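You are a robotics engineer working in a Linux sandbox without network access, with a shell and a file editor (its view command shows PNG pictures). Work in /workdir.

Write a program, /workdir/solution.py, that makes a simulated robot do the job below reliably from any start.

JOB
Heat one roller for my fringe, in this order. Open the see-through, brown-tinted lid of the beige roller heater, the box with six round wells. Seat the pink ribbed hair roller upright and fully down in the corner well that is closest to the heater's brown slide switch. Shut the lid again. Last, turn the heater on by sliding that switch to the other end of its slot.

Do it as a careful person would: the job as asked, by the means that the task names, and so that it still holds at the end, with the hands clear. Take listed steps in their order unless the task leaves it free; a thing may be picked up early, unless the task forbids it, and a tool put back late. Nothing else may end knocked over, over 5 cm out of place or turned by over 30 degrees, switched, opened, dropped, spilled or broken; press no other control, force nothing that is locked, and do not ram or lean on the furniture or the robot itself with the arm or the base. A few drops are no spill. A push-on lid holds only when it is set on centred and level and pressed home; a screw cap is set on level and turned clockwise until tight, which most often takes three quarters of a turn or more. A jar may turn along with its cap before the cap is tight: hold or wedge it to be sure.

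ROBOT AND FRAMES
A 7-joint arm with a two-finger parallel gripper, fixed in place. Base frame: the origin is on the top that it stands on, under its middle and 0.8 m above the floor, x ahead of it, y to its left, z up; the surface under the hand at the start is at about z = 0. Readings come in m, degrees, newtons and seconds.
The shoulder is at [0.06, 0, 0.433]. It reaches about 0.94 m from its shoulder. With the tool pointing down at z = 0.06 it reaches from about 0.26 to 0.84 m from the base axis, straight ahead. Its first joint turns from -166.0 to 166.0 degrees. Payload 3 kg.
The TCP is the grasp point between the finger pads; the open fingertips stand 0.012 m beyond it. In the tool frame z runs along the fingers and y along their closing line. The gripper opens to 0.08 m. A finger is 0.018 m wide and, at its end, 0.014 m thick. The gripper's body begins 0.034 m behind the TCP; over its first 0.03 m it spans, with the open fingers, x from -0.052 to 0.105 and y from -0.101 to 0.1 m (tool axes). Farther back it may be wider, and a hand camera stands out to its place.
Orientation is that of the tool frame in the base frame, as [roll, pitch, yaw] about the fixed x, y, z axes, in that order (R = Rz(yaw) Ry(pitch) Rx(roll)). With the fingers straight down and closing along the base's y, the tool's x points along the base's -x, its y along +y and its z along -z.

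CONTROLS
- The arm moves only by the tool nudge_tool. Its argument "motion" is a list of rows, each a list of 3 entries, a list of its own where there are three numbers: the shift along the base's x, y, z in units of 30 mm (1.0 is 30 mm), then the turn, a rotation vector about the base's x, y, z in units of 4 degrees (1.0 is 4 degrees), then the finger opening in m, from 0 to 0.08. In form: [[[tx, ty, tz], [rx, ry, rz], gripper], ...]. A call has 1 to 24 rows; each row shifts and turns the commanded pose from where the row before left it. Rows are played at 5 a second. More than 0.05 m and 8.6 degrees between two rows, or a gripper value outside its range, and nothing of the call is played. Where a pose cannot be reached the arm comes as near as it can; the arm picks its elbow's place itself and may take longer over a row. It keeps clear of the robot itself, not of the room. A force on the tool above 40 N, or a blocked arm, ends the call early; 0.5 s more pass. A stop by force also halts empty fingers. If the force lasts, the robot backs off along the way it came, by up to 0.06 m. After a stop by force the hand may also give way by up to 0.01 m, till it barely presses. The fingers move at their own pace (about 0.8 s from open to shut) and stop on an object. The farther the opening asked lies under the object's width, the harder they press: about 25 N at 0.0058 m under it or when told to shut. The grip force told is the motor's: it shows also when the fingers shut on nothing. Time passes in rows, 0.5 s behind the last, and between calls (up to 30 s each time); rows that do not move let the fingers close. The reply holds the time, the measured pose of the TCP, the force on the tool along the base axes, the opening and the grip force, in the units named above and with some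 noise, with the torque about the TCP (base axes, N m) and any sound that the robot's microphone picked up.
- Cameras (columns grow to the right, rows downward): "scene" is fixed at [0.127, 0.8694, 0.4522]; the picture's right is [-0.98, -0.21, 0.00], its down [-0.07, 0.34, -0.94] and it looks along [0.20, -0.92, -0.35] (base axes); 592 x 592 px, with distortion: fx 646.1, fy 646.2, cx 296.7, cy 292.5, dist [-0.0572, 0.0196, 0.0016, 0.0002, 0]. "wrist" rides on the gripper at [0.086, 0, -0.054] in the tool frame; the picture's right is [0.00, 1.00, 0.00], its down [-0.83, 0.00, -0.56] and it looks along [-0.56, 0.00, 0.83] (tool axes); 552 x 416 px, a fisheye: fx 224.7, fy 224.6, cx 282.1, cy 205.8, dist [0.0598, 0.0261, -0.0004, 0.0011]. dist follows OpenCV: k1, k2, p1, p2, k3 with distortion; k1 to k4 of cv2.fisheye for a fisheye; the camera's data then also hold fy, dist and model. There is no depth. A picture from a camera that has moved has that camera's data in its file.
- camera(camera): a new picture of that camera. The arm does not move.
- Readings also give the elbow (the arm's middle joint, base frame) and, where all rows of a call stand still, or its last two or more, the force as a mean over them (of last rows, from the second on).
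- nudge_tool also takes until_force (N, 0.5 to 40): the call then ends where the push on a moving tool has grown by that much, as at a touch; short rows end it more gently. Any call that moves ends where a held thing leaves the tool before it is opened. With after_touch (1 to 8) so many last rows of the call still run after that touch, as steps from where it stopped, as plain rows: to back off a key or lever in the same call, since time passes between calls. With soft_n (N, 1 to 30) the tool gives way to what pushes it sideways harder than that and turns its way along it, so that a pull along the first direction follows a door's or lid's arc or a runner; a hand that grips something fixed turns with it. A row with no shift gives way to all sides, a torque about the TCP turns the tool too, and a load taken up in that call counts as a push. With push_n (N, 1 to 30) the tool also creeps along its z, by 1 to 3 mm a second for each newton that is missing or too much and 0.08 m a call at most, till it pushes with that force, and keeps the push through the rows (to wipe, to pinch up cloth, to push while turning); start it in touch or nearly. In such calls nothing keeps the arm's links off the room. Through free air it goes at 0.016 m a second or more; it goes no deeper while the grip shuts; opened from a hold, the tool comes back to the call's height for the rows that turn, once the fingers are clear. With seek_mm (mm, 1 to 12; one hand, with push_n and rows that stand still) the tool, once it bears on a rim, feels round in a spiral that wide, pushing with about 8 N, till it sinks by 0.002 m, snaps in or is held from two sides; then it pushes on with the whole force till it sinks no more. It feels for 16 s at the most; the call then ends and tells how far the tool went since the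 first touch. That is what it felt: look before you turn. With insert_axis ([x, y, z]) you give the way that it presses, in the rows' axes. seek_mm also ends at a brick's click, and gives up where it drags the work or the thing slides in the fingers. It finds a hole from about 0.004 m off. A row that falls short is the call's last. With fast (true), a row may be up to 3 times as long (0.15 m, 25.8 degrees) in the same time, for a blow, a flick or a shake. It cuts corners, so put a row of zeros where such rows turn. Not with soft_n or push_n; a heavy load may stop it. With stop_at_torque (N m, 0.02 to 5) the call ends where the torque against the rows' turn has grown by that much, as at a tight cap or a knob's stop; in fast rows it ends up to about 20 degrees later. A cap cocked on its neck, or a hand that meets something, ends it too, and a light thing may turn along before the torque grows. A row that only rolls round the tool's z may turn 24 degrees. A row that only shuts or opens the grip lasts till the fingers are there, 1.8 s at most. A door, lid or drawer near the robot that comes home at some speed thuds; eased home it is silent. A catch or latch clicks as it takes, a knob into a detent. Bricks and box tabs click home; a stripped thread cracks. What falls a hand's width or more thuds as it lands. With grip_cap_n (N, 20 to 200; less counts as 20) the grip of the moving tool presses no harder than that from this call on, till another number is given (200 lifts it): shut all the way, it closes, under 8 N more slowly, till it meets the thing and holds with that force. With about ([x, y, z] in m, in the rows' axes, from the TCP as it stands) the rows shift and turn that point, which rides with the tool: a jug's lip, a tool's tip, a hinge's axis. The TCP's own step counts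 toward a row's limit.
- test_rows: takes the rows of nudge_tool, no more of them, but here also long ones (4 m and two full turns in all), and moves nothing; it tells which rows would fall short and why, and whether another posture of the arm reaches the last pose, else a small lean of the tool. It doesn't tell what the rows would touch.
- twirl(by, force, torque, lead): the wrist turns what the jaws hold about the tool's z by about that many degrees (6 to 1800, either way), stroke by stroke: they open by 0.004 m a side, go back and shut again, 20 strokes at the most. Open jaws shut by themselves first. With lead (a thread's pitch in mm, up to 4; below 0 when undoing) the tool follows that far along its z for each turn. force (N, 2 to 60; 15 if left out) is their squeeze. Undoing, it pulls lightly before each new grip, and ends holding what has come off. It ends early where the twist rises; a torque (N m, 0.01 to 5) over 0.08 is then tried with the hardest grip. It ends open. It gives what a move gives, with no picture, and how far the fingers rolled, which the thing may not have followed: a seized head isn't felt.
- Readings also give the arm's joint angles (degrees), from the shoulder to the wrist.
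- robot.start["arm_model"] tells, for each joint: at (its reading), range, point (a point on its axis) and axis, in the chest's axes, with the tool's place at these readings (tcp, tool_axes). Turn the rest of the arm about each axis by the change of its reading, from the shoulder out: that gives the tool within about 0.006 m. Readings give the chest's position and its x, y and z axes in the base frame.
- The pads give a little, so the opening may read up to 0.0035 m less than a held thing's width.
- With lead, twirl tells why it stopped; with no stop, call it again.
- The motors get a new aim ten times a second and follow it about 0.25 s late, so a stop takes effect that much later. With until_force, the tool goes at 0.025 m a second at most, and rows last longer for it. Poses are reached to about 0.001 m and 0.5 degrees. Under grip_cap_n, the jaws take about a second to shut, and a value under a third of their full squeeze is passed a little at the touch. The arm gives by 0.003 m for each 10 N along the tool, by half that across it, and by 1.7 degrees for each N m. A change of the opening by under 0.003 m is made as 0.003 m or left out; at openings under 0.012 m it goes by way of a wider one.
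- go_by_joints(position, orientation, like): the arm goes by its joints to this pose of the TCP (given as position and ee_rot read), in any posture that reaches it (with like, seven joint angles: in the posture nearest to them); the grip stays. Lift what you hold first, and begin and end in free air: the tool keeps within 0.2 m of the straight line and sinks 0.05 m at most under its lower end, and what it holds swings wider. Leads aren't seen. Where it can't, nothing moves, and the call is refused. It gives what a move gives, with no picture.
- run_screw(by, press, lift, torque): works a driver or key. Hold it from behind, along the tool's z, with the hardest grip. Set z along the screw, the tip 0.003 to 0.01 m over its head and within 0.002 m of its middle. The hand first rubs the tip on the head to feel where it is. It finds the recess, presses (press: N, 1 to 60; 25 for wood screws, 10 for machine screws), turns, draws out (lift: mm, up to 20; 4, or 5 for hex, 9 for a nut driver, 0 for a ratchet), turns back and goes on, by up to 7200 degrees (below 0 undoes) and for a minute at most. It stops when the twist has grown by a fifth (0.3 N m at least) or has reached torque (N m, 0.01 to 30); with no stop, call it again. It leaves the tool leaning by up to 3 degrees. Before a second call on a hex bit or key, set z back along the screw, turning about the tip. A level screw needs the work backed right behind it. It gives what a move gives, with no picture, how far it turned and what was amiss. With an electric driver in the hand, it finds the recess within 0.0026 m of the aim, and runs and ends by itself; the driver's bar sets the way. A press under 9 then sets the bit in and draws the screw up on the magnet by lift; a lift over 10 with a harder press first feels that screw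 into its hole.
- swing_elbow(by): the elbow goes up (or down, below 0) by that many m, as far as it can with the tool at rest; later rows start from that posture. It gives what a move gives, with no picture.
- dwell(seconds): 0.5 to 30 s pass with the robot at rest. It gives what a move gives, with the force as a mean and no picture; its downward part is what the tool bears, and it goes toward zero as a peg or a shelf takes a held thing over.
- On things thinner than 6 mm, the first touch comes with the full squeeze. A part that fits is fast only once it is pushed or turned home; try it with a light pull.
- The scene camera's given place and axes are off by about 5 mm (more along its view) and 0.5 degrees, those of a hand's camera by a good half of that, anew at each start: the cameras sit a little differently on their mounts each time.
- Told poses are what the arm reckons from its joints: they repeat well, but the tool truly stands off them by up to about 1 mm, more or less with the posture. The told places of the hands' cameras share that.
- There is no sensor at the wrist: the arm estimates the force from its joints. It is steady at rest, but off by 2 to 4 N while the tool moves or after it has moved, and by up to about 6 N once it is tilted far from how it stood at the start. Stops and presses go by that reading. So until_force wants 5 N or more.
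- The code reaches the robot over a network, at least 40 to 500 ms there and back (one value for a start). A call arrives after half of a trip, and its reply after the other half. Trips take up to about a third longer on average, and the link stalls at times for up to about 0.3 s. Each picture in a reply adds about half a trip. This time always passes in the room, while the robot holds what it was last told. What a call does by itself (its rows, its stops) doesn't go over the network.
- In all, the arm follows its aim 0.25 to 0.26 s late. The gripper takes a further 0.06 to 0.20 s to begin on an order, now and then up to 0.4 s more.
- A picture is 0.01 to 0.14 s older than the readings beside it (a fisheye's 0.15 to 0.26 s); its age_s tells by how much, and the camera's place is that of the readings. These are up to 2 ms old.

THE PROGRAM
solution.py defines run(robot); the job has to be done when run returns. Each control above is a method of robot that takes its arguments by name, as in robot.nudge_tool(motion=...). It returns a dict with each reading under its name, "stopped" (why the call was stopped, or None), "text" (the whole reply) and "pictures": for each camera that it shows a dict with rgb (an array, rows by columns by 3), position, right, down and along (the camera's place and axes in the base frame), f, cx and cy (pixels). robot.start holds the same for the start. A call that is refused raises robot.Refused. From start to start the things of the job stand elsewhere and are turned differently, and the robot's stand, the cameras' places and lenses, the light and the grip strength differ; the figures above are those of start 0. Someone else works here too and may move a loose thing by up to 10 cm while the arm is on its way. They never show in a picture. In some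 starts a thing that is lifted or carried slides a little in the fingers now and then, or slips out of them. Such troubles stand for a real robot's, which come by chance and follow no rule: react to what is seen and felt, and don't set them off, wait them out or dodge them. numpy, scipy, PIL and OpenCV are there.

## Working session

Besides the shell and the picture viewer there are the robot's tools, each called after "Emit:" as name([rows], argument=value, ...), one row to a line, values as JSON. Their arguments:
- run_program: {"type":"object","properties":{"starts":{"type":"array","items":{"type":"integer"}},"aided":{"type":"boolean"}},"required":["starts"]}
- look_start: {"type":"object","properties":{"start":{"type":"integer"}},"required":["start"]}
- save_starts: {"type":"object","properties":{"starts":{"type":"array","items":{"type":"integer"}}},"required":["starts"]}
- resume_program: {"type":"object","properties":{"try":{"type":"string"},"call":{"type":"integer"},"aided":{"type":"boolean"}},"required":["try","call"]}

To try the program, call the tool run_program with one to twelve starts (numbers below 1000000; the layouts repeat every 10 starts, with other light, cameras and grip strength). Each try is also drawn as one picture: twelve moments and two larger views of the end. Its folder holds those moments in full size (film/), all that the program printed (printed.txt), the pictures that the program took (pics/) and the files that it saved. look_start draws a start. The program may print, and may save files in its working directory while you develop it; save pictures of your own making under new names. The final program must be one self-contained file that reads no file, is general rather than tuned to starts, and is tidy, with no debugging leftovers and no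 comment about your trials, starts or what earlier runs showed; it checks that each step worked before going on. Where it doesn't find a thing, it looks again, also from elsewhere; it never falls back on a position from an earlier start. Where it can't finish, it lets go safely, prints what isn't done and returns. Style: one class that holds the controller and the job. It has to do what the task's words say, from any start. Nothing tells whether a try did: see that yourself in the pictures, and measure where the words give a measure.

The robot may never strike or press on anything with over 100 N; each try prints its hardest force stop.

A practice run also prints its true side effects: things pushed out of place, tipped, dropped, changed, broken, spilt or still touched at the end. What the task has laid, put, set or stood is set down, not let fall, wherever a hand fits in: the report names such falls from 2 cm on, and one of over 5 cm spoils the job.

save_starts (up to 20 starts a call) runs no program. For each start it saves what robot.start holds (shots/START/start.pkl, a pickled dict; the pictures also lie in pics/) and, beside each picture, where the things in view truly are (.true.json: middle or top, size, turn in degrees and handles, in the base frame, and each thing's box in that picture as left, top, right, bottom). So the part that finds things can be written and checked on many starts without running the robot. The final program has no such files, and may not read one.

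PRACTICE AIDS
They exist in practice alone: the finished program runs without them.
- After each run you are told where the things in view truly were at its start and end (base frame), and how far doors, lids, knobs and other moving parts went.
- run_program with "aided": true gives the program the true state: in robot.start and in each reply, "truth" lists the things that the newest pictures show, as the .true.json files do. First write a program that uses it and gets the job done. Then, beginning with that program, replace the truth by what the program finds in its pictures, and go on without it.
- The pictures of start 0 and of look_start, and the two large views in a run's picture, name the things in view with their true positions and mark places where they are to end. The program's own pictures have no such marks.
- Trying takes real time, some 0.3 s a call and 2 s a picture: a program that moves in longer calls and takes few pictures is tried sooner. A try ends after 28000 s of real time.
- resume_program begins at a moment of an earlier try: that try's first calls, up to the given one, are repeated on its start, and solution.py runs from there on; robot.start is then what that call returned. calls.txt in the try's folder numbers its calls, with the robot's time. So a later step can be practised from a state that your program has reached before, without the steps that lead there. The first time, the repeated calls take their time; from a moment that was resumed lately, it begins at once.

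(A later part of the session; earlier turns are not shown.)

```bash
cd /workdir; cat solution.py
```

```text
"""Heat one hair roller: open the heater's lid, seat the roller, shut the lid, switch on.

Poses are 4 x 4 matrices in the base frame. The heater's frame has its origin on the table under
the middle of the body, x to the right as seen from the front, y to the hinge and z up.
Things are found by their colour first and then measured by fitting their outlines to the edges
in the pictures of the wrist camera, whose mount is calibrated on the finger pads.
"""
from types import SimpleNamespace

import cv2
import numpy as np
from scipy.ndimage import gaussian_filter1d
from scipy.optimize import least_squares
from scipy.spatial.transform import Rotation

X, Y, Z = np.eye(3)

# The heater's shape, in its own frame (m).
BODY = ((-0.105, -0.0875, 0.0), (0.105, 0.0875, 0.056))
LEDGE_Z, LEDGE_BACK = 0.0537, -0.049
PLATE = (0.0436, 0.0816, -0.0756, -0.0597)
LAMPS = ((-0.0706, -0.0679, 0.0544), (-0.0506, -0.0679, 0.0544))
LAMP_RADIUS = 0.0037
KNOB = ((0.048, -0.0733, 0.05), (0.0595, -0.0621, 0.0652))
KNOB_TRAVEL = 0.018
WELLS = np.array([(x, y, 0.0531) for x in (-0.0616, 0, 0.0616) for y in (-0.0127, 0.047)])
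WELL_RADII = (0.019, 0.0224)
WELL_FLOOR = 0.03
HINGE = np.array([0, 0.0905, 0.0575])
LID = ((-0.1025, -0.0445, 0.0555), (0.1025, 0.0855, 0.1095))
TAB = ((-0.02, -0.043, 0.109), (0.02, -0.035, 0.126))
TAB_HOLD = np.array([0, -0.0405, 0.123])

# The lid's angle when it is open, and the angles at which the hand feels for strain on the way (degrees).
LID_OPEN, LID_STAGES = 100, (6, 18, 30, 41, 52, 63, 74, 85, 93)

# The roller's shape (m).
ROLLER_RADIUS, BARREL_RADIUS, FOOT_RADIUS = 0.0162, 0.0147, 0.0158
ROLLER_HALF, CAP_LENGTH, FOOT_LENGTH = 0.0338, 0.0075, 0.003
UPRIGHT_HOLD, LEANING_HOLD = 0.011, 0.0162

# The finger pads, in the tool frame (m).
PAD_SIDE, PAD_THICK, PAD_BACK, PAD_TIP = 0.0094, 0.0096, -0.003, 0.0116
PAD_PIVOT = np.array([0.006, 0, 0.004])
WIDE = 0.08

# Heights of the TCP (m): to search from, and to pass over all that stands on the table.
SEARCH_HEIGHT, CRUISE = 0.33, 0.275

# The places in the heater's frame from over which the table before and beside it is searched, in turn.
SEARCH_PLACES = ((-0.1, -0.18), (0.05, -0.02), (0.08, -0.28), (-0.24, -0.3), (-0.22, -0.04), (-0.1, -0.42))

# The robot keeps its elbow this far from the post on its stand, and does not send it farther back than this x (m).
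POST, POST_CLEARANCE = np.array([-0.19, 0.18]), 0.14
ELBOW_BACK = -0.04

# How loosely a free roller's pose is guessed: x, y, z (m) and two tilts (radians).
LOOSE = (0.003, 0.003, 0.003, 0.1, 0.1)

# The share of the roller's outline that has to meet edges in the pictures.
GOOD_FIT = 0.58

# The grid of the height map, in the heater's frame.
MAP_CELL, MAP_CORNER, MAP_CELLS = 0.006, np.array([-0.51, -0.6]), 150


def unit(v):
    v = np.asarray(v, float)
    return v / np.maximum(np.linalg.norm(v, axis=-1, keepdims=True), 1e-12)


def frame(shift=(0, 0, 0), turn=(0, 0, 0)):
    """The pose with this shift and this rotation vector (radians)."""
    pose = np.eye(4)
    pose[:3, :3] = cv2.Rodrigues(np.array(turn, float))[0]
    pose[:3, 3] = shift
    return pose


def with_axes(position, axes):
    """The pose at this position that has these x, y and z axes."""
    return frame(position, Rotation.from_matrix(np.transpose(axes)).as_rotvec())


def turned(axis, degrees, about=(0, 0, 0)):
    return frame(about, np.radians(degrees) * axis) @ frame(-np.asarray(about, float))


def inverse(pose):
    return np.linalg.inv(pose)


def place(pose, points):
    return np.asarray(points, float) @ pose[:3, :3].T + pose[:3, 3]


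def difference(start, end):
    """The shift and the rotation vector, in base axes, that lead from one pose to the other."""
    return end[:3, 3] - start[:3, 3], Rotation.from_matrix(end[:3, :3] @ start[:3, :3].T).as_rotvec()


def between(start, poses, step, turn=7.0):
    """The straight ways through the poses, cut into steps of at most step (m) and turn (degrees)."""
    way = []
    for end in poses:
        shift, spin = difference(start, end)
        count = int(np.ceil(max(np.linalg.norm(shift) / step, np.degrees(np.linalg.norm(spin)) / turn, 1)))
        for share in np.arange(1, count + 1) / count:
            pose = frame(turn=spin * share) @ start
            pose[:3, 3] = start[:3, 3] + shift * share
            way.append(pose)
        start = end
    return way


def raised(pose, height):
    """The pose lifted to this height if it is lower; near its base the folded arm cannot lift it as high."""
    return frame(max(0.0, min(height, np.linalg.norm(pose[:2, 3]) - 0.13) - pose[2, 3]) * Z) @ pose


def along(centre, axis):
    """A pose at this centre whose z is this axis."""
    axis = unit(axis) * (1 if axis[2] >= 0 else -1)
    return frame(centre, unit(np.cross(Z, axis)) * np.arccos(min(axis[2], 1.0)))


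def slant(axis):
    """The angle of an axis to the vertical, in degrees."""
    return np.degrees(np.arccos(min(abs(axis[2]), 1.0)))


def grid(*ranges):
    return np.stack(np.meshgrid(*ranges, indexing="ij"), -1).reshape(-1, len(ranges))


# An edge is an array of samples: each has a point, the tangent there and the outward direction.

def line_edge(start, end, count, outward):
    points = np.linspace(start, end, count)
    return np.stack(np.broadcast_arrays(points, unit(np.subtract(end, start)), outward), 1)


def ring_edge(centre, radius, count, sense=1):
    angles = np.linspace(0, 2 * np.pi, count, endpoint=False)[:, None]
    spokes = np.cos(angles) * X + np.sin(angles) * Y
    return np.stack([centre + radius * spokes, np.cross(Z, spokes), sense * spokes], 1)


def outline(core, face_a, face_b, rounding, eye):
    """The samples of a rounded edge between two faces that lie on the outline seen from the eye."""
    sight = eye - core[:, 0]
    outward = unit(np.cross(core[:, 1], sight))
    outward *= np.sign((outward * (face_a + face_b)).sum(1))[:, None]
    seen = (face_a * sight).sum(1) * (face_b * sight).sum(1) < 0
    return np.stack([core[:, 0] + rounding * outward, core[:, 1], outward], 1)[seen]


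def box_outline(box, rounding, count, eye):
    middle, half = np.mean(box, 0), np.subtract(box[1], box[0]) / 2 - rounding
    edges = []
    for run, first, second in ((X, Y, Z), (Y, Z, X), (Z, X, Y)):
        for a, b in grid((-1, 1), (-1, 1)):
            corner = middle + half * (a * first + b * second)
            core = line_edge(corner - 0.85 * half * run, corner + 0.85 * half * run, count, first)
            edges.append(outline(core, a * first, b * second, rounding, eye))
    return np.concatenate(edges)


def roller_outline(eye):
    """The outline of the roller, whose z points to its cap."""
    edges = []
    for end, radius, rounding in ((1, ROLLER_RADIUS, 0.0014), (-1, FOOT_RADIUS, 0.0003)):
        core = ring_edge(end * (ROLLER_HALF - rounding) * Z, radius - rounding, 40)
        edges.append(outline(core, core[:, 2], end * Z, rounding, eye))
    distance = max(np.hypot(*eye[:2]), 0.02)
    low, high = FOOT_LENGTH - ROLLER_HALF, ROLLER_HALF - CAP_LENGTH
    hidden_low, hidden_high = (0.001 + 0.007 * abs(eye[2] - z) / distance for z in (low, high))
    for radius, start, end, count in ((BARREL_RADIUS, low + hidden_low, high - hidden_high, 8),
                                      (ROLLER_RADIUS, high + 0.001, ROLLER_HALF - 0.003, 3)):
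        for side in (-1, 1):
            angle = np.arctan2(eye[1], eye[0]) + side * np.arccos(radius / distance)
            spoke = np.cos(angle) * X + np.sin(angle) * Y
            if start < end:
                edges.append(line_edge(radius * spoke + start * Z, radius * spoke + end * Z, count, spoke))
    return np.concatenate(edges)


def roller_rims(gap):
    """Points round both ends of the roller, a gap away from it."""
    return np.concatenate([ring_edge(end * (ROLLER_HALF + gap), ROLLER_RADIUS + gap, 16)[:, 0] for end in (Z, -Z)])


def knob_outline(eye):
    """The sides of the knob's top, where they are seen against the bright ledge."""
    (left, front, _), (right, back, top) = KNOB
    edges = np.concatenate([line_edge((x, front + 0.001, top - 0.001), (x, back - 0.001, top - 0.001), 8, outward)
                            for x, outward in ((left, -X), (right, X))])
    behind = edges[:, 0, 1] + (edges[:, 0, 1] - eye[1]) * (top - LEDGE_Z) / (eye[2] - top)
    return edges[(behind > PLATE[3] + 0.0005) & (behind < LEDGE_BACK)]


def lid_outline(eye):
    return np.concatenate([box_outline(LID, 0.003, 12, eye), box_outline(TAB, 0.003, 10, eye)])


def ledge_edges(_eye):
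    """The rims of the switch plate and of the lamps; the outward side is the brighter one."""
    left, right, front, back = PLATE
    z = LEDGE_Z
    return np.concatenate([
        line_edge((left + 0.002, front, z), (right - 0.002, front, z), 10, -Y),
        line_edge((left + 0.002, back, z), (right - 0.002, back, z), 6, Y),
        line_edge((left, front + 0.002, z), (left, back - 0.002, z), 4, -X),
        line_edge((right, front + 0.002, z), (right, back - 0.002, z), 4, X),
        *(ring_edge(lamp, LAMP_RADIUS, 8) for lamp in LAMPS)])


def well_edges(_eye):
    """Both sides of the wells' bright rims."""
    return np.concatenate([ring_edge(well, radius, 16, sense)
                           for well in WELLS for radius, sense in zip(WELL_RADII, (1, -1))])


def pad_edges(opening):
    """The rims of the black finger pads, in the tool frame."""
    edges = []
    for side in (-1, 1):
        inner, outer, joint = (side * (opening / 2 + d) for d in (0.0025, 0.0065, PAD_THICK))
        edges += [line_edge((PAD_SIDE, joint, -0.001), (PAD_SIDE, joint, 0.009), 7, side * Y),
                  line_edge((PAD_SIDE, inner, PAD_TIP), (PAD_SIDE, outer, PAD_TIP), 4, Z),
                  line_edge((-PAD_SIDE, inner, PAD_BACK), (-PAD_SIDE, outer, PAD_BACK), 3, -X)]
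    return np.concatenate(edges)


def hand_underside(opening):
    """Points on the side of the hand that faces the work, in the tool frame."""
    def block(xs, ys, z):
        return grid(np.arange(xs[0], xs[1] + 0.001, 0.01), np.arange(ys[0], ys[1] + 0.001, 0.01), [z])

    fingers = [grid((-0.01, 0, 0.01), side * (opening / 2 + np.array(widths)), [z]) for side in (-1, 1)
               for widths, z in (((0.002, 0.008, 0.014), PAD_TIP), ((0.022, 0.03), -0.016))]
    body = [block((-0.025, 0.025), (-0.105, 0.105), -0.036), block((-0.052, -0.032), (-0.03, 0.03), -0.042)]
    camera = [block((0.035, 0.065), (-0.01, 0.01), -0.06), block((0.075, 0.105), (-0.015, 0.015), -0.034)]
    wrist = [ring_edge(z * Z, 0.055, 24)[:, 0] for z in (-0.12, -0.16, -0.2)]
    return np.concatenate(fingers + body + camera + wrist)


def project(view, points):
    """The pixels of points that are given in the camera's frame."""
    x, y, z = np.moveaxis(points, -1, 0)
    k = view.dist
    if view.fisheye:
        radius = np.hypot(x, y) + 1e-12
        angle = np.minimum(np.arctan2(radius, z), 1.6)
        square = angle * angle
        gain = angle * (1 + square * (k[0] + square * (k[1] + square * (k[2] + square * k[3])))) / radius
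        u, v = x * gain, y * gain
    else:
        a, b = (np.clip(c / np.maximum(z, 1e-6), -1.2, 1.2) for c in (x, y))
        square = a * a + b * b
        gain = 1 + square * (k[0] + square * (k[1] + square * k[4]))
        u = a * gain + 2 * k[2] * a * b + k[3] * (square + 2 * a * a)
        v = b * gain + 2 * k[3] * a * b + k[2] * (square + 2 * b * b)
    return np.stack([u, v], -1) * view.focal + view.centre


def sample(image, pixels):
    """The image's values at these pixels; zero outside of it."""
    flat = pixels.reshape(-1, 2).astype(np.float32)
    padded = np.concatenate([flat, np.zeros((1024 - len(flat) % 1024, 2), np.float32)]).reshape(-1, 1024, 2)
    values = cv2.remap(image, padded, None, cv2.INTER_LINEAR).reshape(-1, *image.shape[2:])
    return values[:len(flat)].reshape(*pixels.shape[:-1], *image.shape[2:])


def edge_pixels(view, pose, edges):
    """The pixels of an edge whose frame has this pose in the camera's, and its outward normals."""
    at, ahead, outside = (project(view, place(pose, edges[:, 0] + 1e-4 * step))
                          for step in (0, edges[:, 1], edges[:, 2]))
    normals = unit((ahead - at)[:, ::-1] * (1, -1))
    return at, normals * np.sign(((outside - at) * normals).sum(1))[:, None]


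def find_steps(image, pixels, normals, reach):
    """How far along each normal the image rises most steeply, and how steep it is there."""
    offsets = np.arange(-reach - 2, reach + 2.01, 0.5)
    lines = pixels[:, None] + normals[:, None] * offsets[:, None]
    sideways = (normals[:, ::-1] * (1, -1))[:, None]
    profile = np.mean([sample(image, lines + s * sideways) for s in (-1, 0, 1)], 0)
    slope = 2 * gaussian_filter1d(profile, 1.4, axis=1, order=1)
    if slope.ndim == 3:
        shade = slope.mean(2)
        slope = np.sqrt(shade ** 2 + 6 * ((slope - shade[..., None]) ** 2).sum(2))
    peak = np.argmax(slope[:, 4:-4], 1) + 4
    before, top, after = (slope[np.arange(len(peak)), peak + d] for d in (-1, 0, 1))
    real = (top >= before) & (top >= after)
    finer = 0.25 * (before - after) / np.minimum(before - 2 * top + after, -1e-9)
    return offsets[peak] + finer * real, top * real


class RollerHeaterJob:
    """The robot's controller and the job that it does."""

    def __init__(self, robot):
        self.robot = robot
        self.state = robot.start
        self.opening = WIDE
        arm, chest = robot.start["arm_model"], np.array(robot.start["chest position"])
        self.joint_zero = np.array(arm["at"], float)
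        self.joint_range = np.array(arm["range"], float)
        self.joint_points = np.array(arm["point"]) + chest
        self.joint_axes = unit(arm["axis"])
        self.twists = [np.pad(np.cross(axis, [X, Y, Z, -point]).T, ((0, 1), (0, 0)))
                       for axis, point in zip(self.joint_axes, self.joint_points)]
        self.tool_zero = with_axes(np.add(arm["tcp"], chest), arm["tool_axes"])
        self.camera_in_tool = inverse(self.tool) @ self.told_pose(robot.start["pictures"]["wrist"])
        self.mount = np.eye(4)
        self.heater = None
        self.lid_angle = 0.0
        self.table_views = []
        self.heights = None
        self.span = 2 * ROLLER_RADIUS
        self.taken_at = None
        self.failed_grips = []
        self.knob_goal = None

    # ------------------------------------------------------------------ the arm

    @property
    def tool(self):
        turn = Rotation.from_euler("xyz", self.state["ee_rot"], degrees=True)
        return frame(self.state["position"], turn.as_rotvec())

    @property
    def joints(self):
        return np.array(self.state["joint angles"], float)

    @property
    def width(self):
        return self.state["gripper_width"]

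    @property
    def force(self):
        return np.array(self.state["force"])

    def rows(self, start, way):
        """The rows of motion that make the steps from start along the way."""
        steps = (difference(before, pose) for before, pose in zip([start] + way, way))
< truncated lines 348-1124 >
...t(axis) > 80]
        return [(hand, span, against + self.twist_of(hand)) for hand, span, against in ways]

    def way_down(self, hand):
        """The poses by which the hand comes down to a grip from over all things."""
        return [raised(self.upright(hand), CRUISE), raised(hand, CRUISE), frame(0.055 * Z) @ hand]

    def choose_grip(self, roller):
        """Set the jaws and the elbow for the least crowded grip that the arm can make, and give its pose."""
        options = []
        for hand, span, against in self.grips(roller):
            against += sum(np.allclose(hand[:3, 3], other[:3, 3], atol=0.008) and np.allclose(hand, other, atol=0.3)
                           for other in self.failed_grips)
            cost, opening = min((self.crowding(hand, opening) + span - opening, opening)
                                for opening in (min(span + gap, WIDE) for gap in (0.014, 0.028)))
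            options.append((cost + against, hand, span, opening))
        for _, hand, self.span, self.opening in sorted(options, key=lambda option: option[0])[:20]:
            if self.limber(*self.way_down(hand), hand, least=2) and self.can_follow(*self.way_down(hand), hand):
                return hand
        raise RuntimeError("the roller is out of the hand's reach")

    def pick_roller(self, roller):
        """Take hold of the roller and lift it; gives its pose in the hand, or None."""
        hand = self.choose_grip(roller)
        self.travel(*self.way_down(hand))
        seen, share = self.fit_roller([self.look()], roller, (0.002, 0.002, 0.002, 0.03, 0.03))
        if share < GOOD_FIT or np.linalg.norm(seen[:3, 3] - roller[:3, 3]) > 0.008:
            self.failed_grips.append(hand)
            return None
        hand = frame(seen[:3, 3] - roller[:3, 3]) @ hand
        self.trim(frame(0.055 * Z) @ hand)
        self.feel_down(hand, 0.004)
        if self.tool[2, 3] < hand[2, 3] + 0.005:
            self.trim(frame(max(0.0, self.tool[2, 3] - hand[2, 3] - 0.001) * Z) @ hand)
            self.set_jaws(0, 40)
            self.taken_at = self.tool
        if not self.holding:
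            self.failed_grips.append(hand)
        elif self.carry(frame(0.015 * Z) @ self.tool, step=0.005):
            held = inverse(self.taken_at) @ seen
            if self.can_stand(held):
                held = self.roller_in_hand(self.look(), held)
            if held is not None:
                return held
        self.let_go()
        return None

    @property
    def holding(self):
        return self.opening == 0 and self.taken_at is not None and abs(self.width - self.span) < 0.006

    def carry(self, *poses, step=0.02):
        """Move with the roller; False if it has left the fingers."""
        for _ in range(3):
            self.glide(*poses, step=step)
            if not self.holding or (self.state["stopped"] and self.dropped()):
                self.taken_at = None
                return False
            if np.linalg.norm(difference(self.tool, poses[-1])[0]) < 0.004:
                return True
            poses = poses[-1:]
        raise RuntimeError("the roller could not be carried to its place")

    def carry_along(self, *poses, then=()):
        """Carry the roller from pose to pose, with the elbow set for the rest of the way and for what then follows."""
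        for index, pose in enumerate(poses):
            self.limber(*poses[index:], *then)
            if not self.carry(pose):
                return False
        return True

    def dropped(self):
        self.set_jaws(0, 40)
        return not self.holding

    def feel_down(self, goal, step):
        """Go down to the goal, or until something bears the hand."""
        for _ in range(4):
            height = self.tool[2, 3]
            if self.move(goal, step=step, until_force=7) or height - self.tool[2, 3] < 0.0015:
                return

    def let_go(self):
        """Open the fingers; a held roller is first set down, where it was taken if the arm gets there."""
        if self.holding:
            self.failed_grips.append(self.taken_at)
            near = np.linalg.norm(difference(self.tool, self.taken_at)[0][:2]) < 0.01
            lifted = raised(self.tool, 0.145)
            over = frame((lifted[2, 3] - self.taken_at[2, 3]) * Z) @ self.taken_at
            if not near and self.limber(lifted, over, self.taken_at, least=0):
                self.move(lifted, over, step=0.02)
            self.feel_down(frame((self.taken_at[2, 3] - self.tool[2, 3]) * Z) @ self.tool, 0.004)
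        self.release()

    def release(self):
        if self.opening == 0:
            self.set_jaws(min(WIDE, max(self.width, self.span) + 0.016))
        self.taken_at = None
        self.move(frame(0.045 * Z) @ self.tool, step=0.01)

    @staticmethod
    def lean_of(held):
        """How far the held roller's foot points from the fingers' direction toward the camera (degrees)."""
        return np.degrees(np.arctan2(-held[0, 2], -held[2, 2]))

    def can_stand(self, held):
        """Whether the roller is held so that the hand can stand it in a well."""
        return abs(held[1, 2]) < 0.3 and -20 < self.lean_of(held) < 53

    def hand_for_roller(self, held, foot):
        """The tool's pose that has the held roller upright with its foot at a point of the heater's frame.

        A hand that has to lean far is spared a few degrees, as the play in the well allows.
        """
        lean = self.lean_of(held)
        return self.hand_at(foot, tilt=lean - np.clip(lean - 40, 0, 5), own=place(held, -ROLLER_HALF * Z))

    def lay_down(self, held):
        """Lay the held roller where a leaning hand has room to take it; gives that place."""
        level = turned(X, -90) @ turned(Z, 90 - np.degrees(np.arctan2(held[2, 1], held[2, 0])))

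        def lying(x, y, yaw):
            return self.heater @ frame((x, y, ROLLER_RADIUS - 0.003)) @ turned(Z, yaw) @ level

        def drawbacks(spot):
            roller = lying(*spot)
            laying, taking = roller @ inverse(held), self.leaning_grip(roller)
            ground = spot * (1, 1, 0) + grid((-0.04, 0, 0.04), (-0.04, 0, 0.04), [0])
            return (self.crowding(taking, WIDE) + self.crowding(laying, WIDE) + 20 * self.height_at(ground).sum()
                    + 0.3 * abs(np.linalg.norm(roller[:2, 3]) - 0.52) + 0.2 * np.hypot(spot[0], spot[1] + 0.15)
                    + abs(self.yaw_of(taking) - self.easy_yaw / 2) / 1000 + self.twist_of(laying))

        spot = min(grid(np.arange(-0.18, 0.1, 0.03), np.arange(-0.33, -0.15, 0.03), range(0, 360, 30)), key=drawbacks)
        hand = lying(*spot) @ inverse(held)
        for height in (0.11, CRUISE):
            lifted = raised(self.tool, height)
            over = frame((lifted[2, 3] - hand[2, 3]) * Z) @ hand
            way = [frame(over[:3, 3] - lifted[:3, 3]) @ lifted, over, frame(0.012 * Z) @ hand]
            if all(self.crowding(pose, self.width) < 0.05 for pose in between(lifted, way[:2], 0.01)):
                break
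        if self.carry(lifted) and self.carry_along(*way, then=[hand]):
            self.feel_down(hand, 0.002)
        self.release()
        return spot[:2]

    def bring_to_well(self, held):
        """Carry the roller to the heater's front, stand it up and bring it over its well."""
        foot = self.in_heater(self.tool @ held @ frame(-ROLLER_HALF * Z))
        height = BODY[1][2] + 0.03
        lifted = frame(max(0.0, height - foot[2]) * Z) @ self.tool
        front = np.array([np.clip(foot[0], -0.03, self.well[0]), np.clip(foot[1], -0.16, -0.06), height])
        if self.lean_of(held) > 20:
            way = [self.hand_at(front + 0.055 * Z, yaw=yaw) for yaw in (self.yaw_of(self.tool), 0)]
            height -= 0.008
        else:
            way = [frame(self.heater[:3, :3] @ (front - foot) * (1, 1, 0)) @ lifted, self.hand_for_roller(held, front)]
        way.append(self.hand_for_roller(held, (*self.well[:2], height)))
        seated = self.hand_for_roller(held, (*self.well[:2], WELL_FLOOR))
        return self.carry(lifted) and self.carry_along(*way, then=[seated])

    def aim_at_well(self, held, height):
        """Measure the roller in the hand and the heater, and set the foot at a height over the well."""
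        view = self.look()
        held = self.roller_in_hand(view, held)
        if held is None:
            return None
        self.mask_out(view, self.pixels(view, place(self.tool @ held, roller_rims(0.002))))
        self.track_heater(view)
        goal = self.hand_for_roller(held, self.well + height * Z)
        if not self.carry(frame(max(0.0, self.tool[2, 3] - goal[2, 3]) * Z) @ goal, goal, step=0.008):
            return None
        self.trim(goal)
        return held

    def insert_roller(self, held):
        """Lower the roller into its well, and let go of it only once it is well inside."""
        for offset in ((0, 0), (0, 0), (0, 0.002), (0, -0.002), (0.002, 0), (-0.002, 0)):
            for height in (0.014, 0.006):
                held = self.aim_at_well(held, height)
                if held is None:
                    return
            foot = np.add(self.well[:2], offset)
            self.trim(self.hand_for_roller(held, (*foot, self.well[2] + 0.006)))
            self.feel_down(self.hand_for_roller(held, (*foot, WELL_FLOOR - 0.004)), 0.002)
            if not self.holding or self.in_heater(self.tool @ held @ frame(-ROLLER_HALF * Z))[2] < WELL_FLOOR + 0.011:
                self.release()
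                return
            if not self.carry(frame(0.02 * Z) @ self.tool, step=0.008):
                return

    def seen_seated(self):
        """Look from above whether the roller stands on its well's floor."""
        self.travel(raised(self.upright(self.tool), 0.15))
        views = []
        for x in (0.06, -0.01):
            self.travel(self.hand_at((x, -0.035, 0.17)))
            views.append(self.look())
        self.track_heater(views[-1])
        pose, share = self.fit_roller(views, self.heater @ frame((*self.well[:2], WELL_FLOOR + ROLLER_HALF)), LOOSE)
        return share > GOOD_FIT and self.is_seated(pose)

    def seat_roller(self):
        """Find, take and insert the roller, anew after each slip or miss, until it is seen in its well."""
        near = SEARCH_PLACES[0]
        for _ in range(9):
            roller = self.find_roller(near)
            if self.is_seated(roller):
                return
            near = self.in_heater(roller)
            held = self.pick_roller(roller)
            if held is None:
                continue
            if not self.can_stand(held):
                near = self.lay_down(held)
                continue
            if self.bring_to_well(held):
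                self.insert_roller(held)
            near = self.in_heater(self.tool)
            if self.holding:
                near = self.in_heater(self.taken_at)
                self.let_go()
            elif np.linalg.norm(near[:2] - self.well[:2]) < 0.06 and self.seen_seated():
                return
        raise RuntimeError("the roller could not be seated")

    # ------------------------------------------------------------------ the switch

    def hand_on_knob(self, slide, clearance=0.0):
        point = np.mean(KNOB, 0) * (1, 1, 0) + (slide, 0, BODY[1][2] + 0.0052)
        return self.hand_at(point, tilt=12, own=(PAD_TIP + clearance) * Z)

    def slide_knob(self, slide, press):
        """Pinch the knob and slide it over, bearing down on it by press (m) so that the heater stays put."""
        self.travel(self.hand_on_knob(slide, 0.02), step=0.015)
        self.trim(self.hand_on_knob(slide, 0.02))
        if self.move(self.hand_on_knob(slide), step=0.002, until_force=7):
            self.set_jaws(0, 30)
            if abs(self.width - (KNOB[1][0] - KNOB[0][0])) < 0.004:
                sense = np.sign(self.knob_goal - slide)
                start = self.hand_on_knob(slide)
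                end, eased = (self.hand_on_knob(self.knob_goal + sense * beyond) for beyond in (0.0035, 0.0015))
                self.play(start, [frame(-press * Z) @ start])
                self.play(start, between(start, [end], 0.002))
                self.play(end, [frame(press * Z) @ eased])
        self.set_jaws(0.032)
        self.move(self.tool @ frame(-0.03 * Z), step=0.01)

    def switch_on(self):
        """Slide the knob until it is seen at the end of its slot where it did not stand at first."""
        self.opening = 0.032
        self.rise(0.16)
        self.limber(self.hand_on_knob(0, 0.07), self.hand_on_knob(0), self.hand_on_knob(KNOB_TRAVEL))
        for attempt in range(4):
            self.travel(self.hand_on_knob(KNOB_TRAVEL / 2, 0.07 + 0.005 * attempt))
            slide = self.measure_knob(self.track_heater())
            if slide is None:
                continue
            if self.knob_goal is None:
                self.knob_goal = KNOB_TRAVEL if slide < KNOB_TRAVEL / 2 else 0.0
            if abs(slide - self.knob_goal) < max(0.0006, 0.0004 * attempt):
                return
            self.slide_knob(np.clip(slide, 0, KNOB_TRAVEL), 0.0025 + 0.001 * attempt)
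        raise RuntimeError("the switch was not seen at the other end of its slot")

    # ------------------------------------------------------------------ the job

    def back_off(self):
        """Let go of whatever the fingers hold, and rise clear of the work."""
        try:
            if self.holding:
                self.let_go()
            else:
                self.set_jaws(min(WIDE, self.width + 0.02))
                self.move(self.tool @ frame(-0.04 * Z), step=0.01)
            self.rise(CRUISE)
        except (RuntimeError, self.robot.Refused) as trouble:
            print(f"The hand could not be drawn clear: {trouble}.")

    def accomplish(self, step):
        """Do a step, beginning it anew if it fails; True if it is done."""
        for _ in range(3):
            try:
                step()
                return True
            except (RuntimeError, self.robot.Refused) as trouble:
                print(f"Trouble: {trouble}.")
                self.back_off()
        return False

    def finish(self):
        """See that the lid is still shut, and take the hand away."""
        self.shut_lid()
        self.opening = WIDE
        self.travel(self.hand_at((0.02, -0.08, 0.22)))

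    def run(self):
        steps = [("find the heater", self.find_heater), ("open the lid", self.open_lid),
                 ("seat the roller", self.seat_roller), ("shut the lid", self.shut_lid),
                 ("switch the heater on", self.switch_on), ("check the lid and withdraw", self.finish)]
        for index, (_, step) in enumerate(steps):
            if not self.accomplish(step):
                print(f"Not done: {', '.join(name for name, _ in steps[index:])}.")
                return
        print("Done: the roller is in its well, the lid is shut and the heater is on.")


def run(robot):
    RollerHeaterJob(robot).run()
```

```bash
cd /workdir; for d in runs/021_*; do echo "$d calls=$(wc -l < $d/calls.txt) md5=$(md5sum < $d/solution.py | cut -c1-8) printed: $(tr '\n' '|' < $d/printed.txt | cut -c1-200)"; done; echo; head -150 runs/021_start3100/calls.txt | cut -c1-170
```

```text
runs/021_start3100 calls=145 md5=9143b368 printed: Done: the roller is in its well, the lid is shut and the heater is on.|
runs/021_start3211 calls=154 md5=9143b368 printed: Done: the roller is in its well, the lid is shut and the heater is on.|
runs/021_start3322 calls=137 md5=9143b368 printed: Done: the roller is in its well, the lid is shut and the heater is on.|
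runs/021_start3433 calls=149 md5=9143b368 printed: Done: the roller is in its well, the lid is shut and the heater is on.|
runs/021_start3544 calls=155 md5=9143b368 printed: Done: the roller is in its well, the lid is shut and the heater is on.|
runs/021_start3655 calls=158 md5=9143b368 printed: Done: the roller is in its well, the lid is shut and the heater is on.|
runs/021_start3766 calls=149 md5=9143b368 printed: Done: the roller is in its well, the lid is shut and the heater is on.|
runs/021_start3877 calls=163 md5=9143b368 printed: Done: the roller is in its well, the lid is shut and the heater is on.|
runs/021_start3988 calls=150 md5=9143b368 printed: Done: the roller is in its well, the lid is shut and the heater is on.|
runs/021_start4099 calls=151 md5=9143b368 printed: Done: the roller is in its well, the lid is shut and the heater is on.|
runs/021_start4205 calls=158 md5=9143b368 printed: Done: the roller is in its well, the lid is shut and the heater is on.|
runs/021_start4313 calls=145 md5=9143b368 printed: Done: the roller is in its well, the lid is shut and the heater is on.|

1 1.1 s dwell
2 1.4 s camera
3 2.9 s dwell
4 3.2 s camera
5 6.4 s nudge_tool
6 7.7 s dwell
7 8.0 s camera
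8 13.6 s go_by_joints
9 15.9 s nudge_tool
10 17.1 s dwell
11 17.4 s camera
12 19.4 s nudge_tool
13 20.7 s dwell
14 21.0 s camera
15 23.9 s go_by_joints
16 25.4 s go_by_joints
17 26.9 s go_by_joints
18 28.4 s nudge_tool
19 29.6 s dwell
20 29.9 s camera
21 32.6 s nudge_tool
22 35.2 s nudge_tool
23 37.4 s nudge_tool
24 38.7 s nudge_tool
25 40.5 s nudge_tool
26 42.3 s nudge_tool
27 44.0 s nudge_tool
28 45.8 s nudge_tool
29 47.6 s nudge_tool
30 49.4 s nudge_tool
31 51.2 s nudge_tool
32 52.8 s nudge_tool
33 58.0 s nudge_tool
34 60.0 s nudge_tool
35 61.8 s nudge_tool
36 62.1 s test_rows
37 63.0 s nudge_tool
38 65.1 s nudge_tool
39 66.3 s dwell
40 66.6 s camera
41 69.7 s go_by_joints
42 70.0 s test_rows
43 71.5 s nudge_tool
44 72.7 s go_by_joints
45 74.9 s nudge_tool
46 76.2 s dwell
47 76.5 s camera
48 78.6 s go_by_joints
49 80.2 s go_by_joints
50 82.2 s nudge_tool
51 83.4 s dwell
52 83.7 s camera
53 86.2 s nudge_tool
54 87.5 s dwell
55 87.8 s camera
56 89.8 s nudge_tool
57 91.0 s dwell
58 91.3 s camera
59 93.1 s test_rows
60 95.9 s nudge_tool
61 97.2 s dwell
62 97.5 s camera
63 98.8 s nudge_tool
64 99.8 s nudge_tool
65 103.5 s nudge_tool
66 104.5 s nudge_tool
67 106.1 s nudge_tool
68 107.5 s nudge_tool
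69 108.8 s dwell
70 109.0 s camera
71 111.4 s nudge_tool
72 113.1 s go_by_joints
73 114.7 s nudge_tool
74 116.5 s nudge_tool
75 119.2 s nudge_tool
76 120.5 s dwell
77 120.8 s camera
78 123.2 s nudge_tool
79 124.2 s nudge_tool
80 125.2 s nudge_tool
81 126.5 s dwell
82 126.8 s camera
83 129.1 s nudge_tool
84 130.1 s nudge_tool
85 134.3 s nudge_tool
86 135.6 s nudge_tool
87 137.0 s nudge_tool
88 138.8 s nudge_tool
89 139.9 s nudge_tool
90 141.1 s nudge_tool
91 142.4 s dwell
92 142.7 s camera
93 144.2 s nudge_tool
94 145.5 s dwell
95 145.8 s camera
96 148.5 s go_by_joints
97 150.0 s go_by_joints
98 151.2 s go_by_joints
99 152.3 s go_by_joints
100 152.6 s test_rows
101 153.9 s nudge_tool
102 155.4 s nudge_tool
103 156.7 s dwell
104 157.0 s camera
105 161.2 s nudge_tool
106 163.7 s nudge_tool
107 164.7 s nudge_tool
108 166.9 s nudge_tool
109 168.3 s nudge_tool
110 169.8 s nudge_tool
111 171.6 s nudge_tool
112 173.4 s nudge_tool
113 175.2 s nudge_tool
114 176.9 s nudge_tool
115 178.7 s nudge_tool
116 180.5 s nudge_tool
117 182.2 s nudge_tool
118 187.9 s nudge_tool
119 189.6 s nudge_tool
120 191.4 s nudge_tool
121 192.4 s nudge_tool
122 193.6 s dwell
123 193.9 s camera
124 196.7 s nudge_tool
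125 197.9 s dwell
126 198.2 s camera
127 200.0 s nudge_tool
128 201.0 s nudge_tool
129 202.0 s nudge_tool
130 205.0 s nudge_tool
131 206.9 s nudge_tool
132 207.9 s nudge_tool
133 211.1 s nudge_tool
134 212.1 s nudge_tool
135 213.5 s nudge_tool
136 214.9 s nudge_tool
137 216.0 s nudge_tool
138 217.3 s dwell
139 217.6 s camera
140 220.0 s go_by_joints
141 222.2 s go_by_joints
142 223.6 s nudge_tool
143 224.9 s dwell
144 225.2 s camera
145 227.7 s nudge_tool
```

View /workdir/runs/021_start4313/film.png

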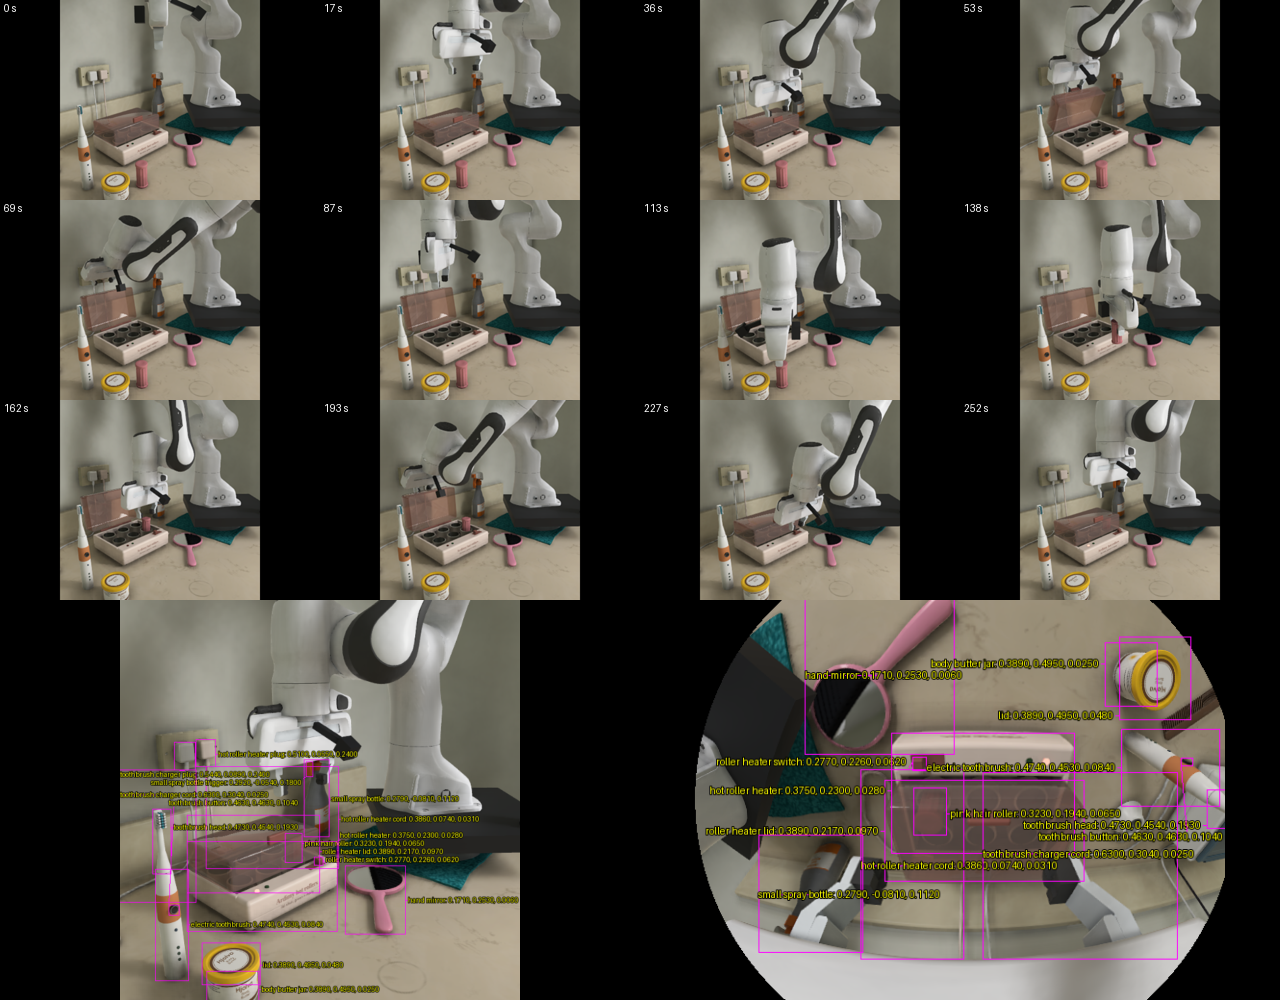

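```bash
cd /workdir; for d in runs/021_*; do echo "$d cams=$(grep -c camera $d/calls.txt) joints=$(grep -c go_by $d/calls.txt) tests=$(grep -c test_rows $d/calls.txt) nudges=$(grep -c nudge $d/calls.txt) t=$(tail -1 $d/calls.txt | cut -d' ' -f2) pics=$(ls $d/pics/*.png | wc -l)"; done
python3 - <<'E'
import glob,cv2,numpy as np
rows=[]
for d in sorted(glob.glob('/workdir/runs/021_*')):
    fs=sorted(glob.glob(d+'/pics/*wrist.png'))
    ims=[cv2.resize(cv2.imread(f)[100:416,110:440],(84,80),interpolation=cv2.INTER_AREA) for f in fs][5:]
    ims=(ims+[np.zeros((80,84,3),np.uint8)]*22)[:20]
    r=np.hstack(ims); cv2.putText(r,d[-4:],(2,12),0,0.45,(0,255,255),1); rows.append(r)
cv2.imwrite('/workdir/sheet021.png',np.vstack(rows))
E
```

```text
runs/021_start3100 cams=22 joints=15 tests=4 nudges=82 t=227.7 pics=24
runs/021_start3211 cams=22 joints=21 tests=4 nudges=85 t=234.5 pics=24
runs/021_start3322 cams=22 joints=14 tests=4 nudges=75 t=210.4 pics=24
runs/021_start3433 cams=22 joints=15 tests=4 nudges=86 t=218.7 pics=24
runs/021_start3544 cams=26 joints=11 tests=4 nudges=88 t=229.3 pics=28
runs/021_start3655 cams=26 joints=15 tests=4 nudges=87 t=232.4 pics=28
runs/021_start3766 cams=22 joints=14 tests=4 nudges=87 t=213.4 pics=24
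runs/021_start3877 cams=26 joints=16 tests=4 nudges=91 t=266.9 pics=28
runs/021_start3988 cams=22 joints=17 tests=4 nudges=85 t=258.8 pics=24
runs/021_start4099 cams=22 joints=15 tests=4 nudges=88 t=228.8 pics=24
runs/021_start4205 cams=26 joints=13 tests=4 nudges=89 t=231.3 pics=28
runs/021_start4313 cams=22 joints=14 tests=4 nudges=83 t=251.7 pics=24
```

View /workdir/sheet021.png

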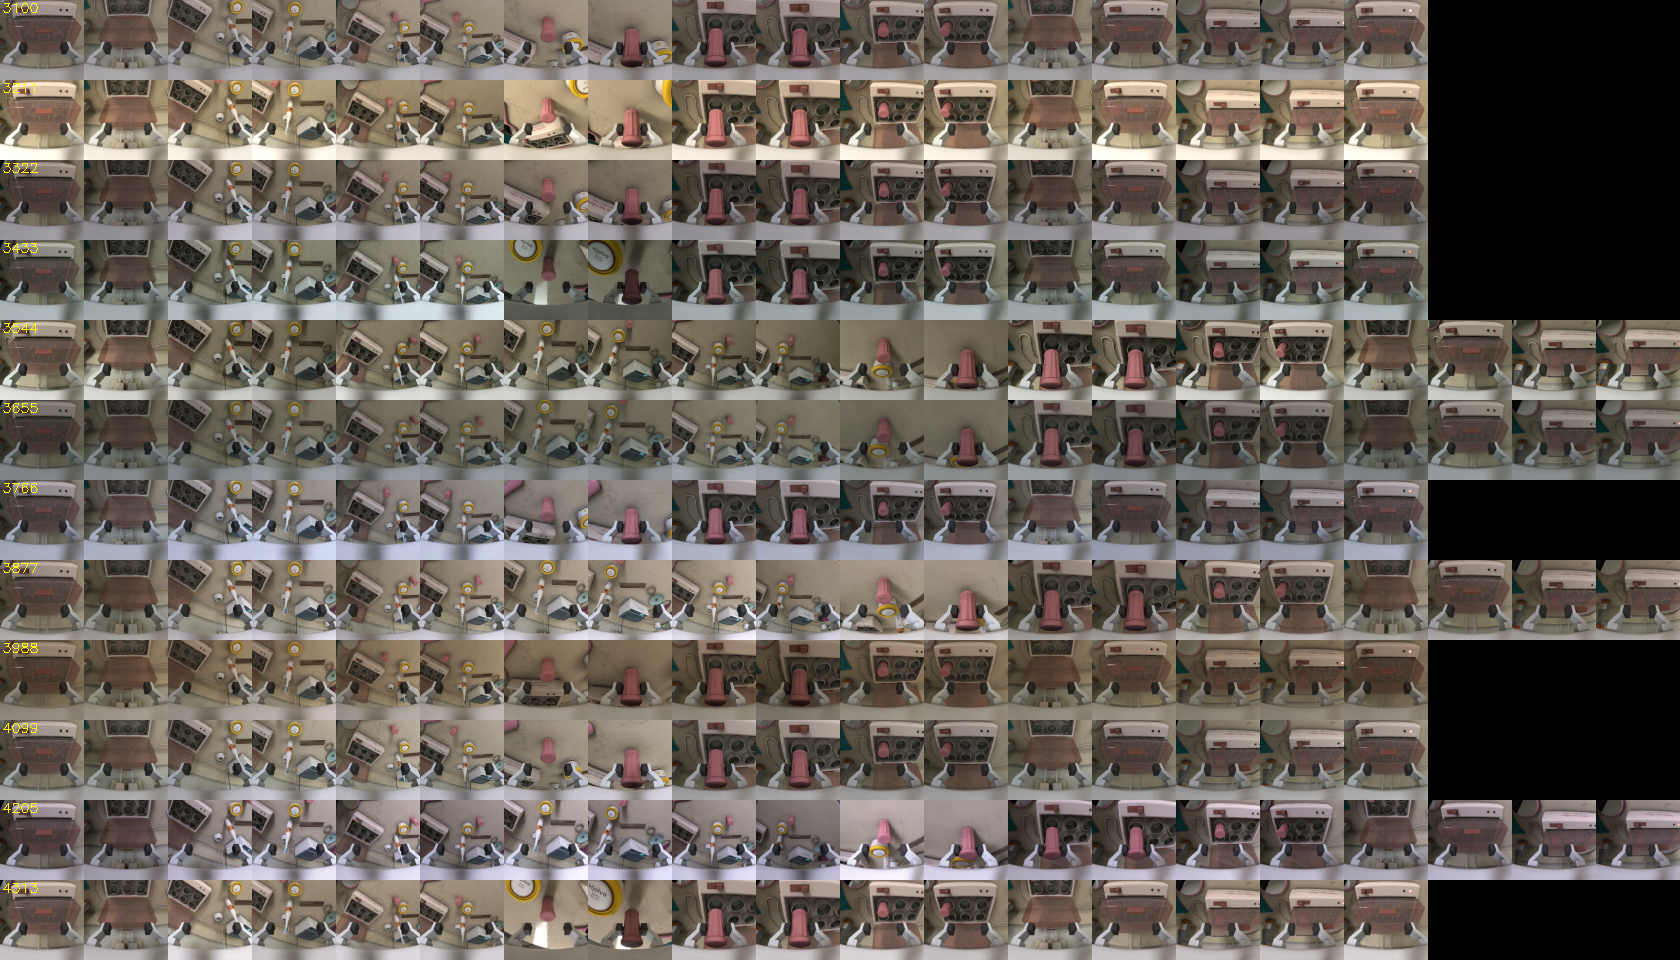

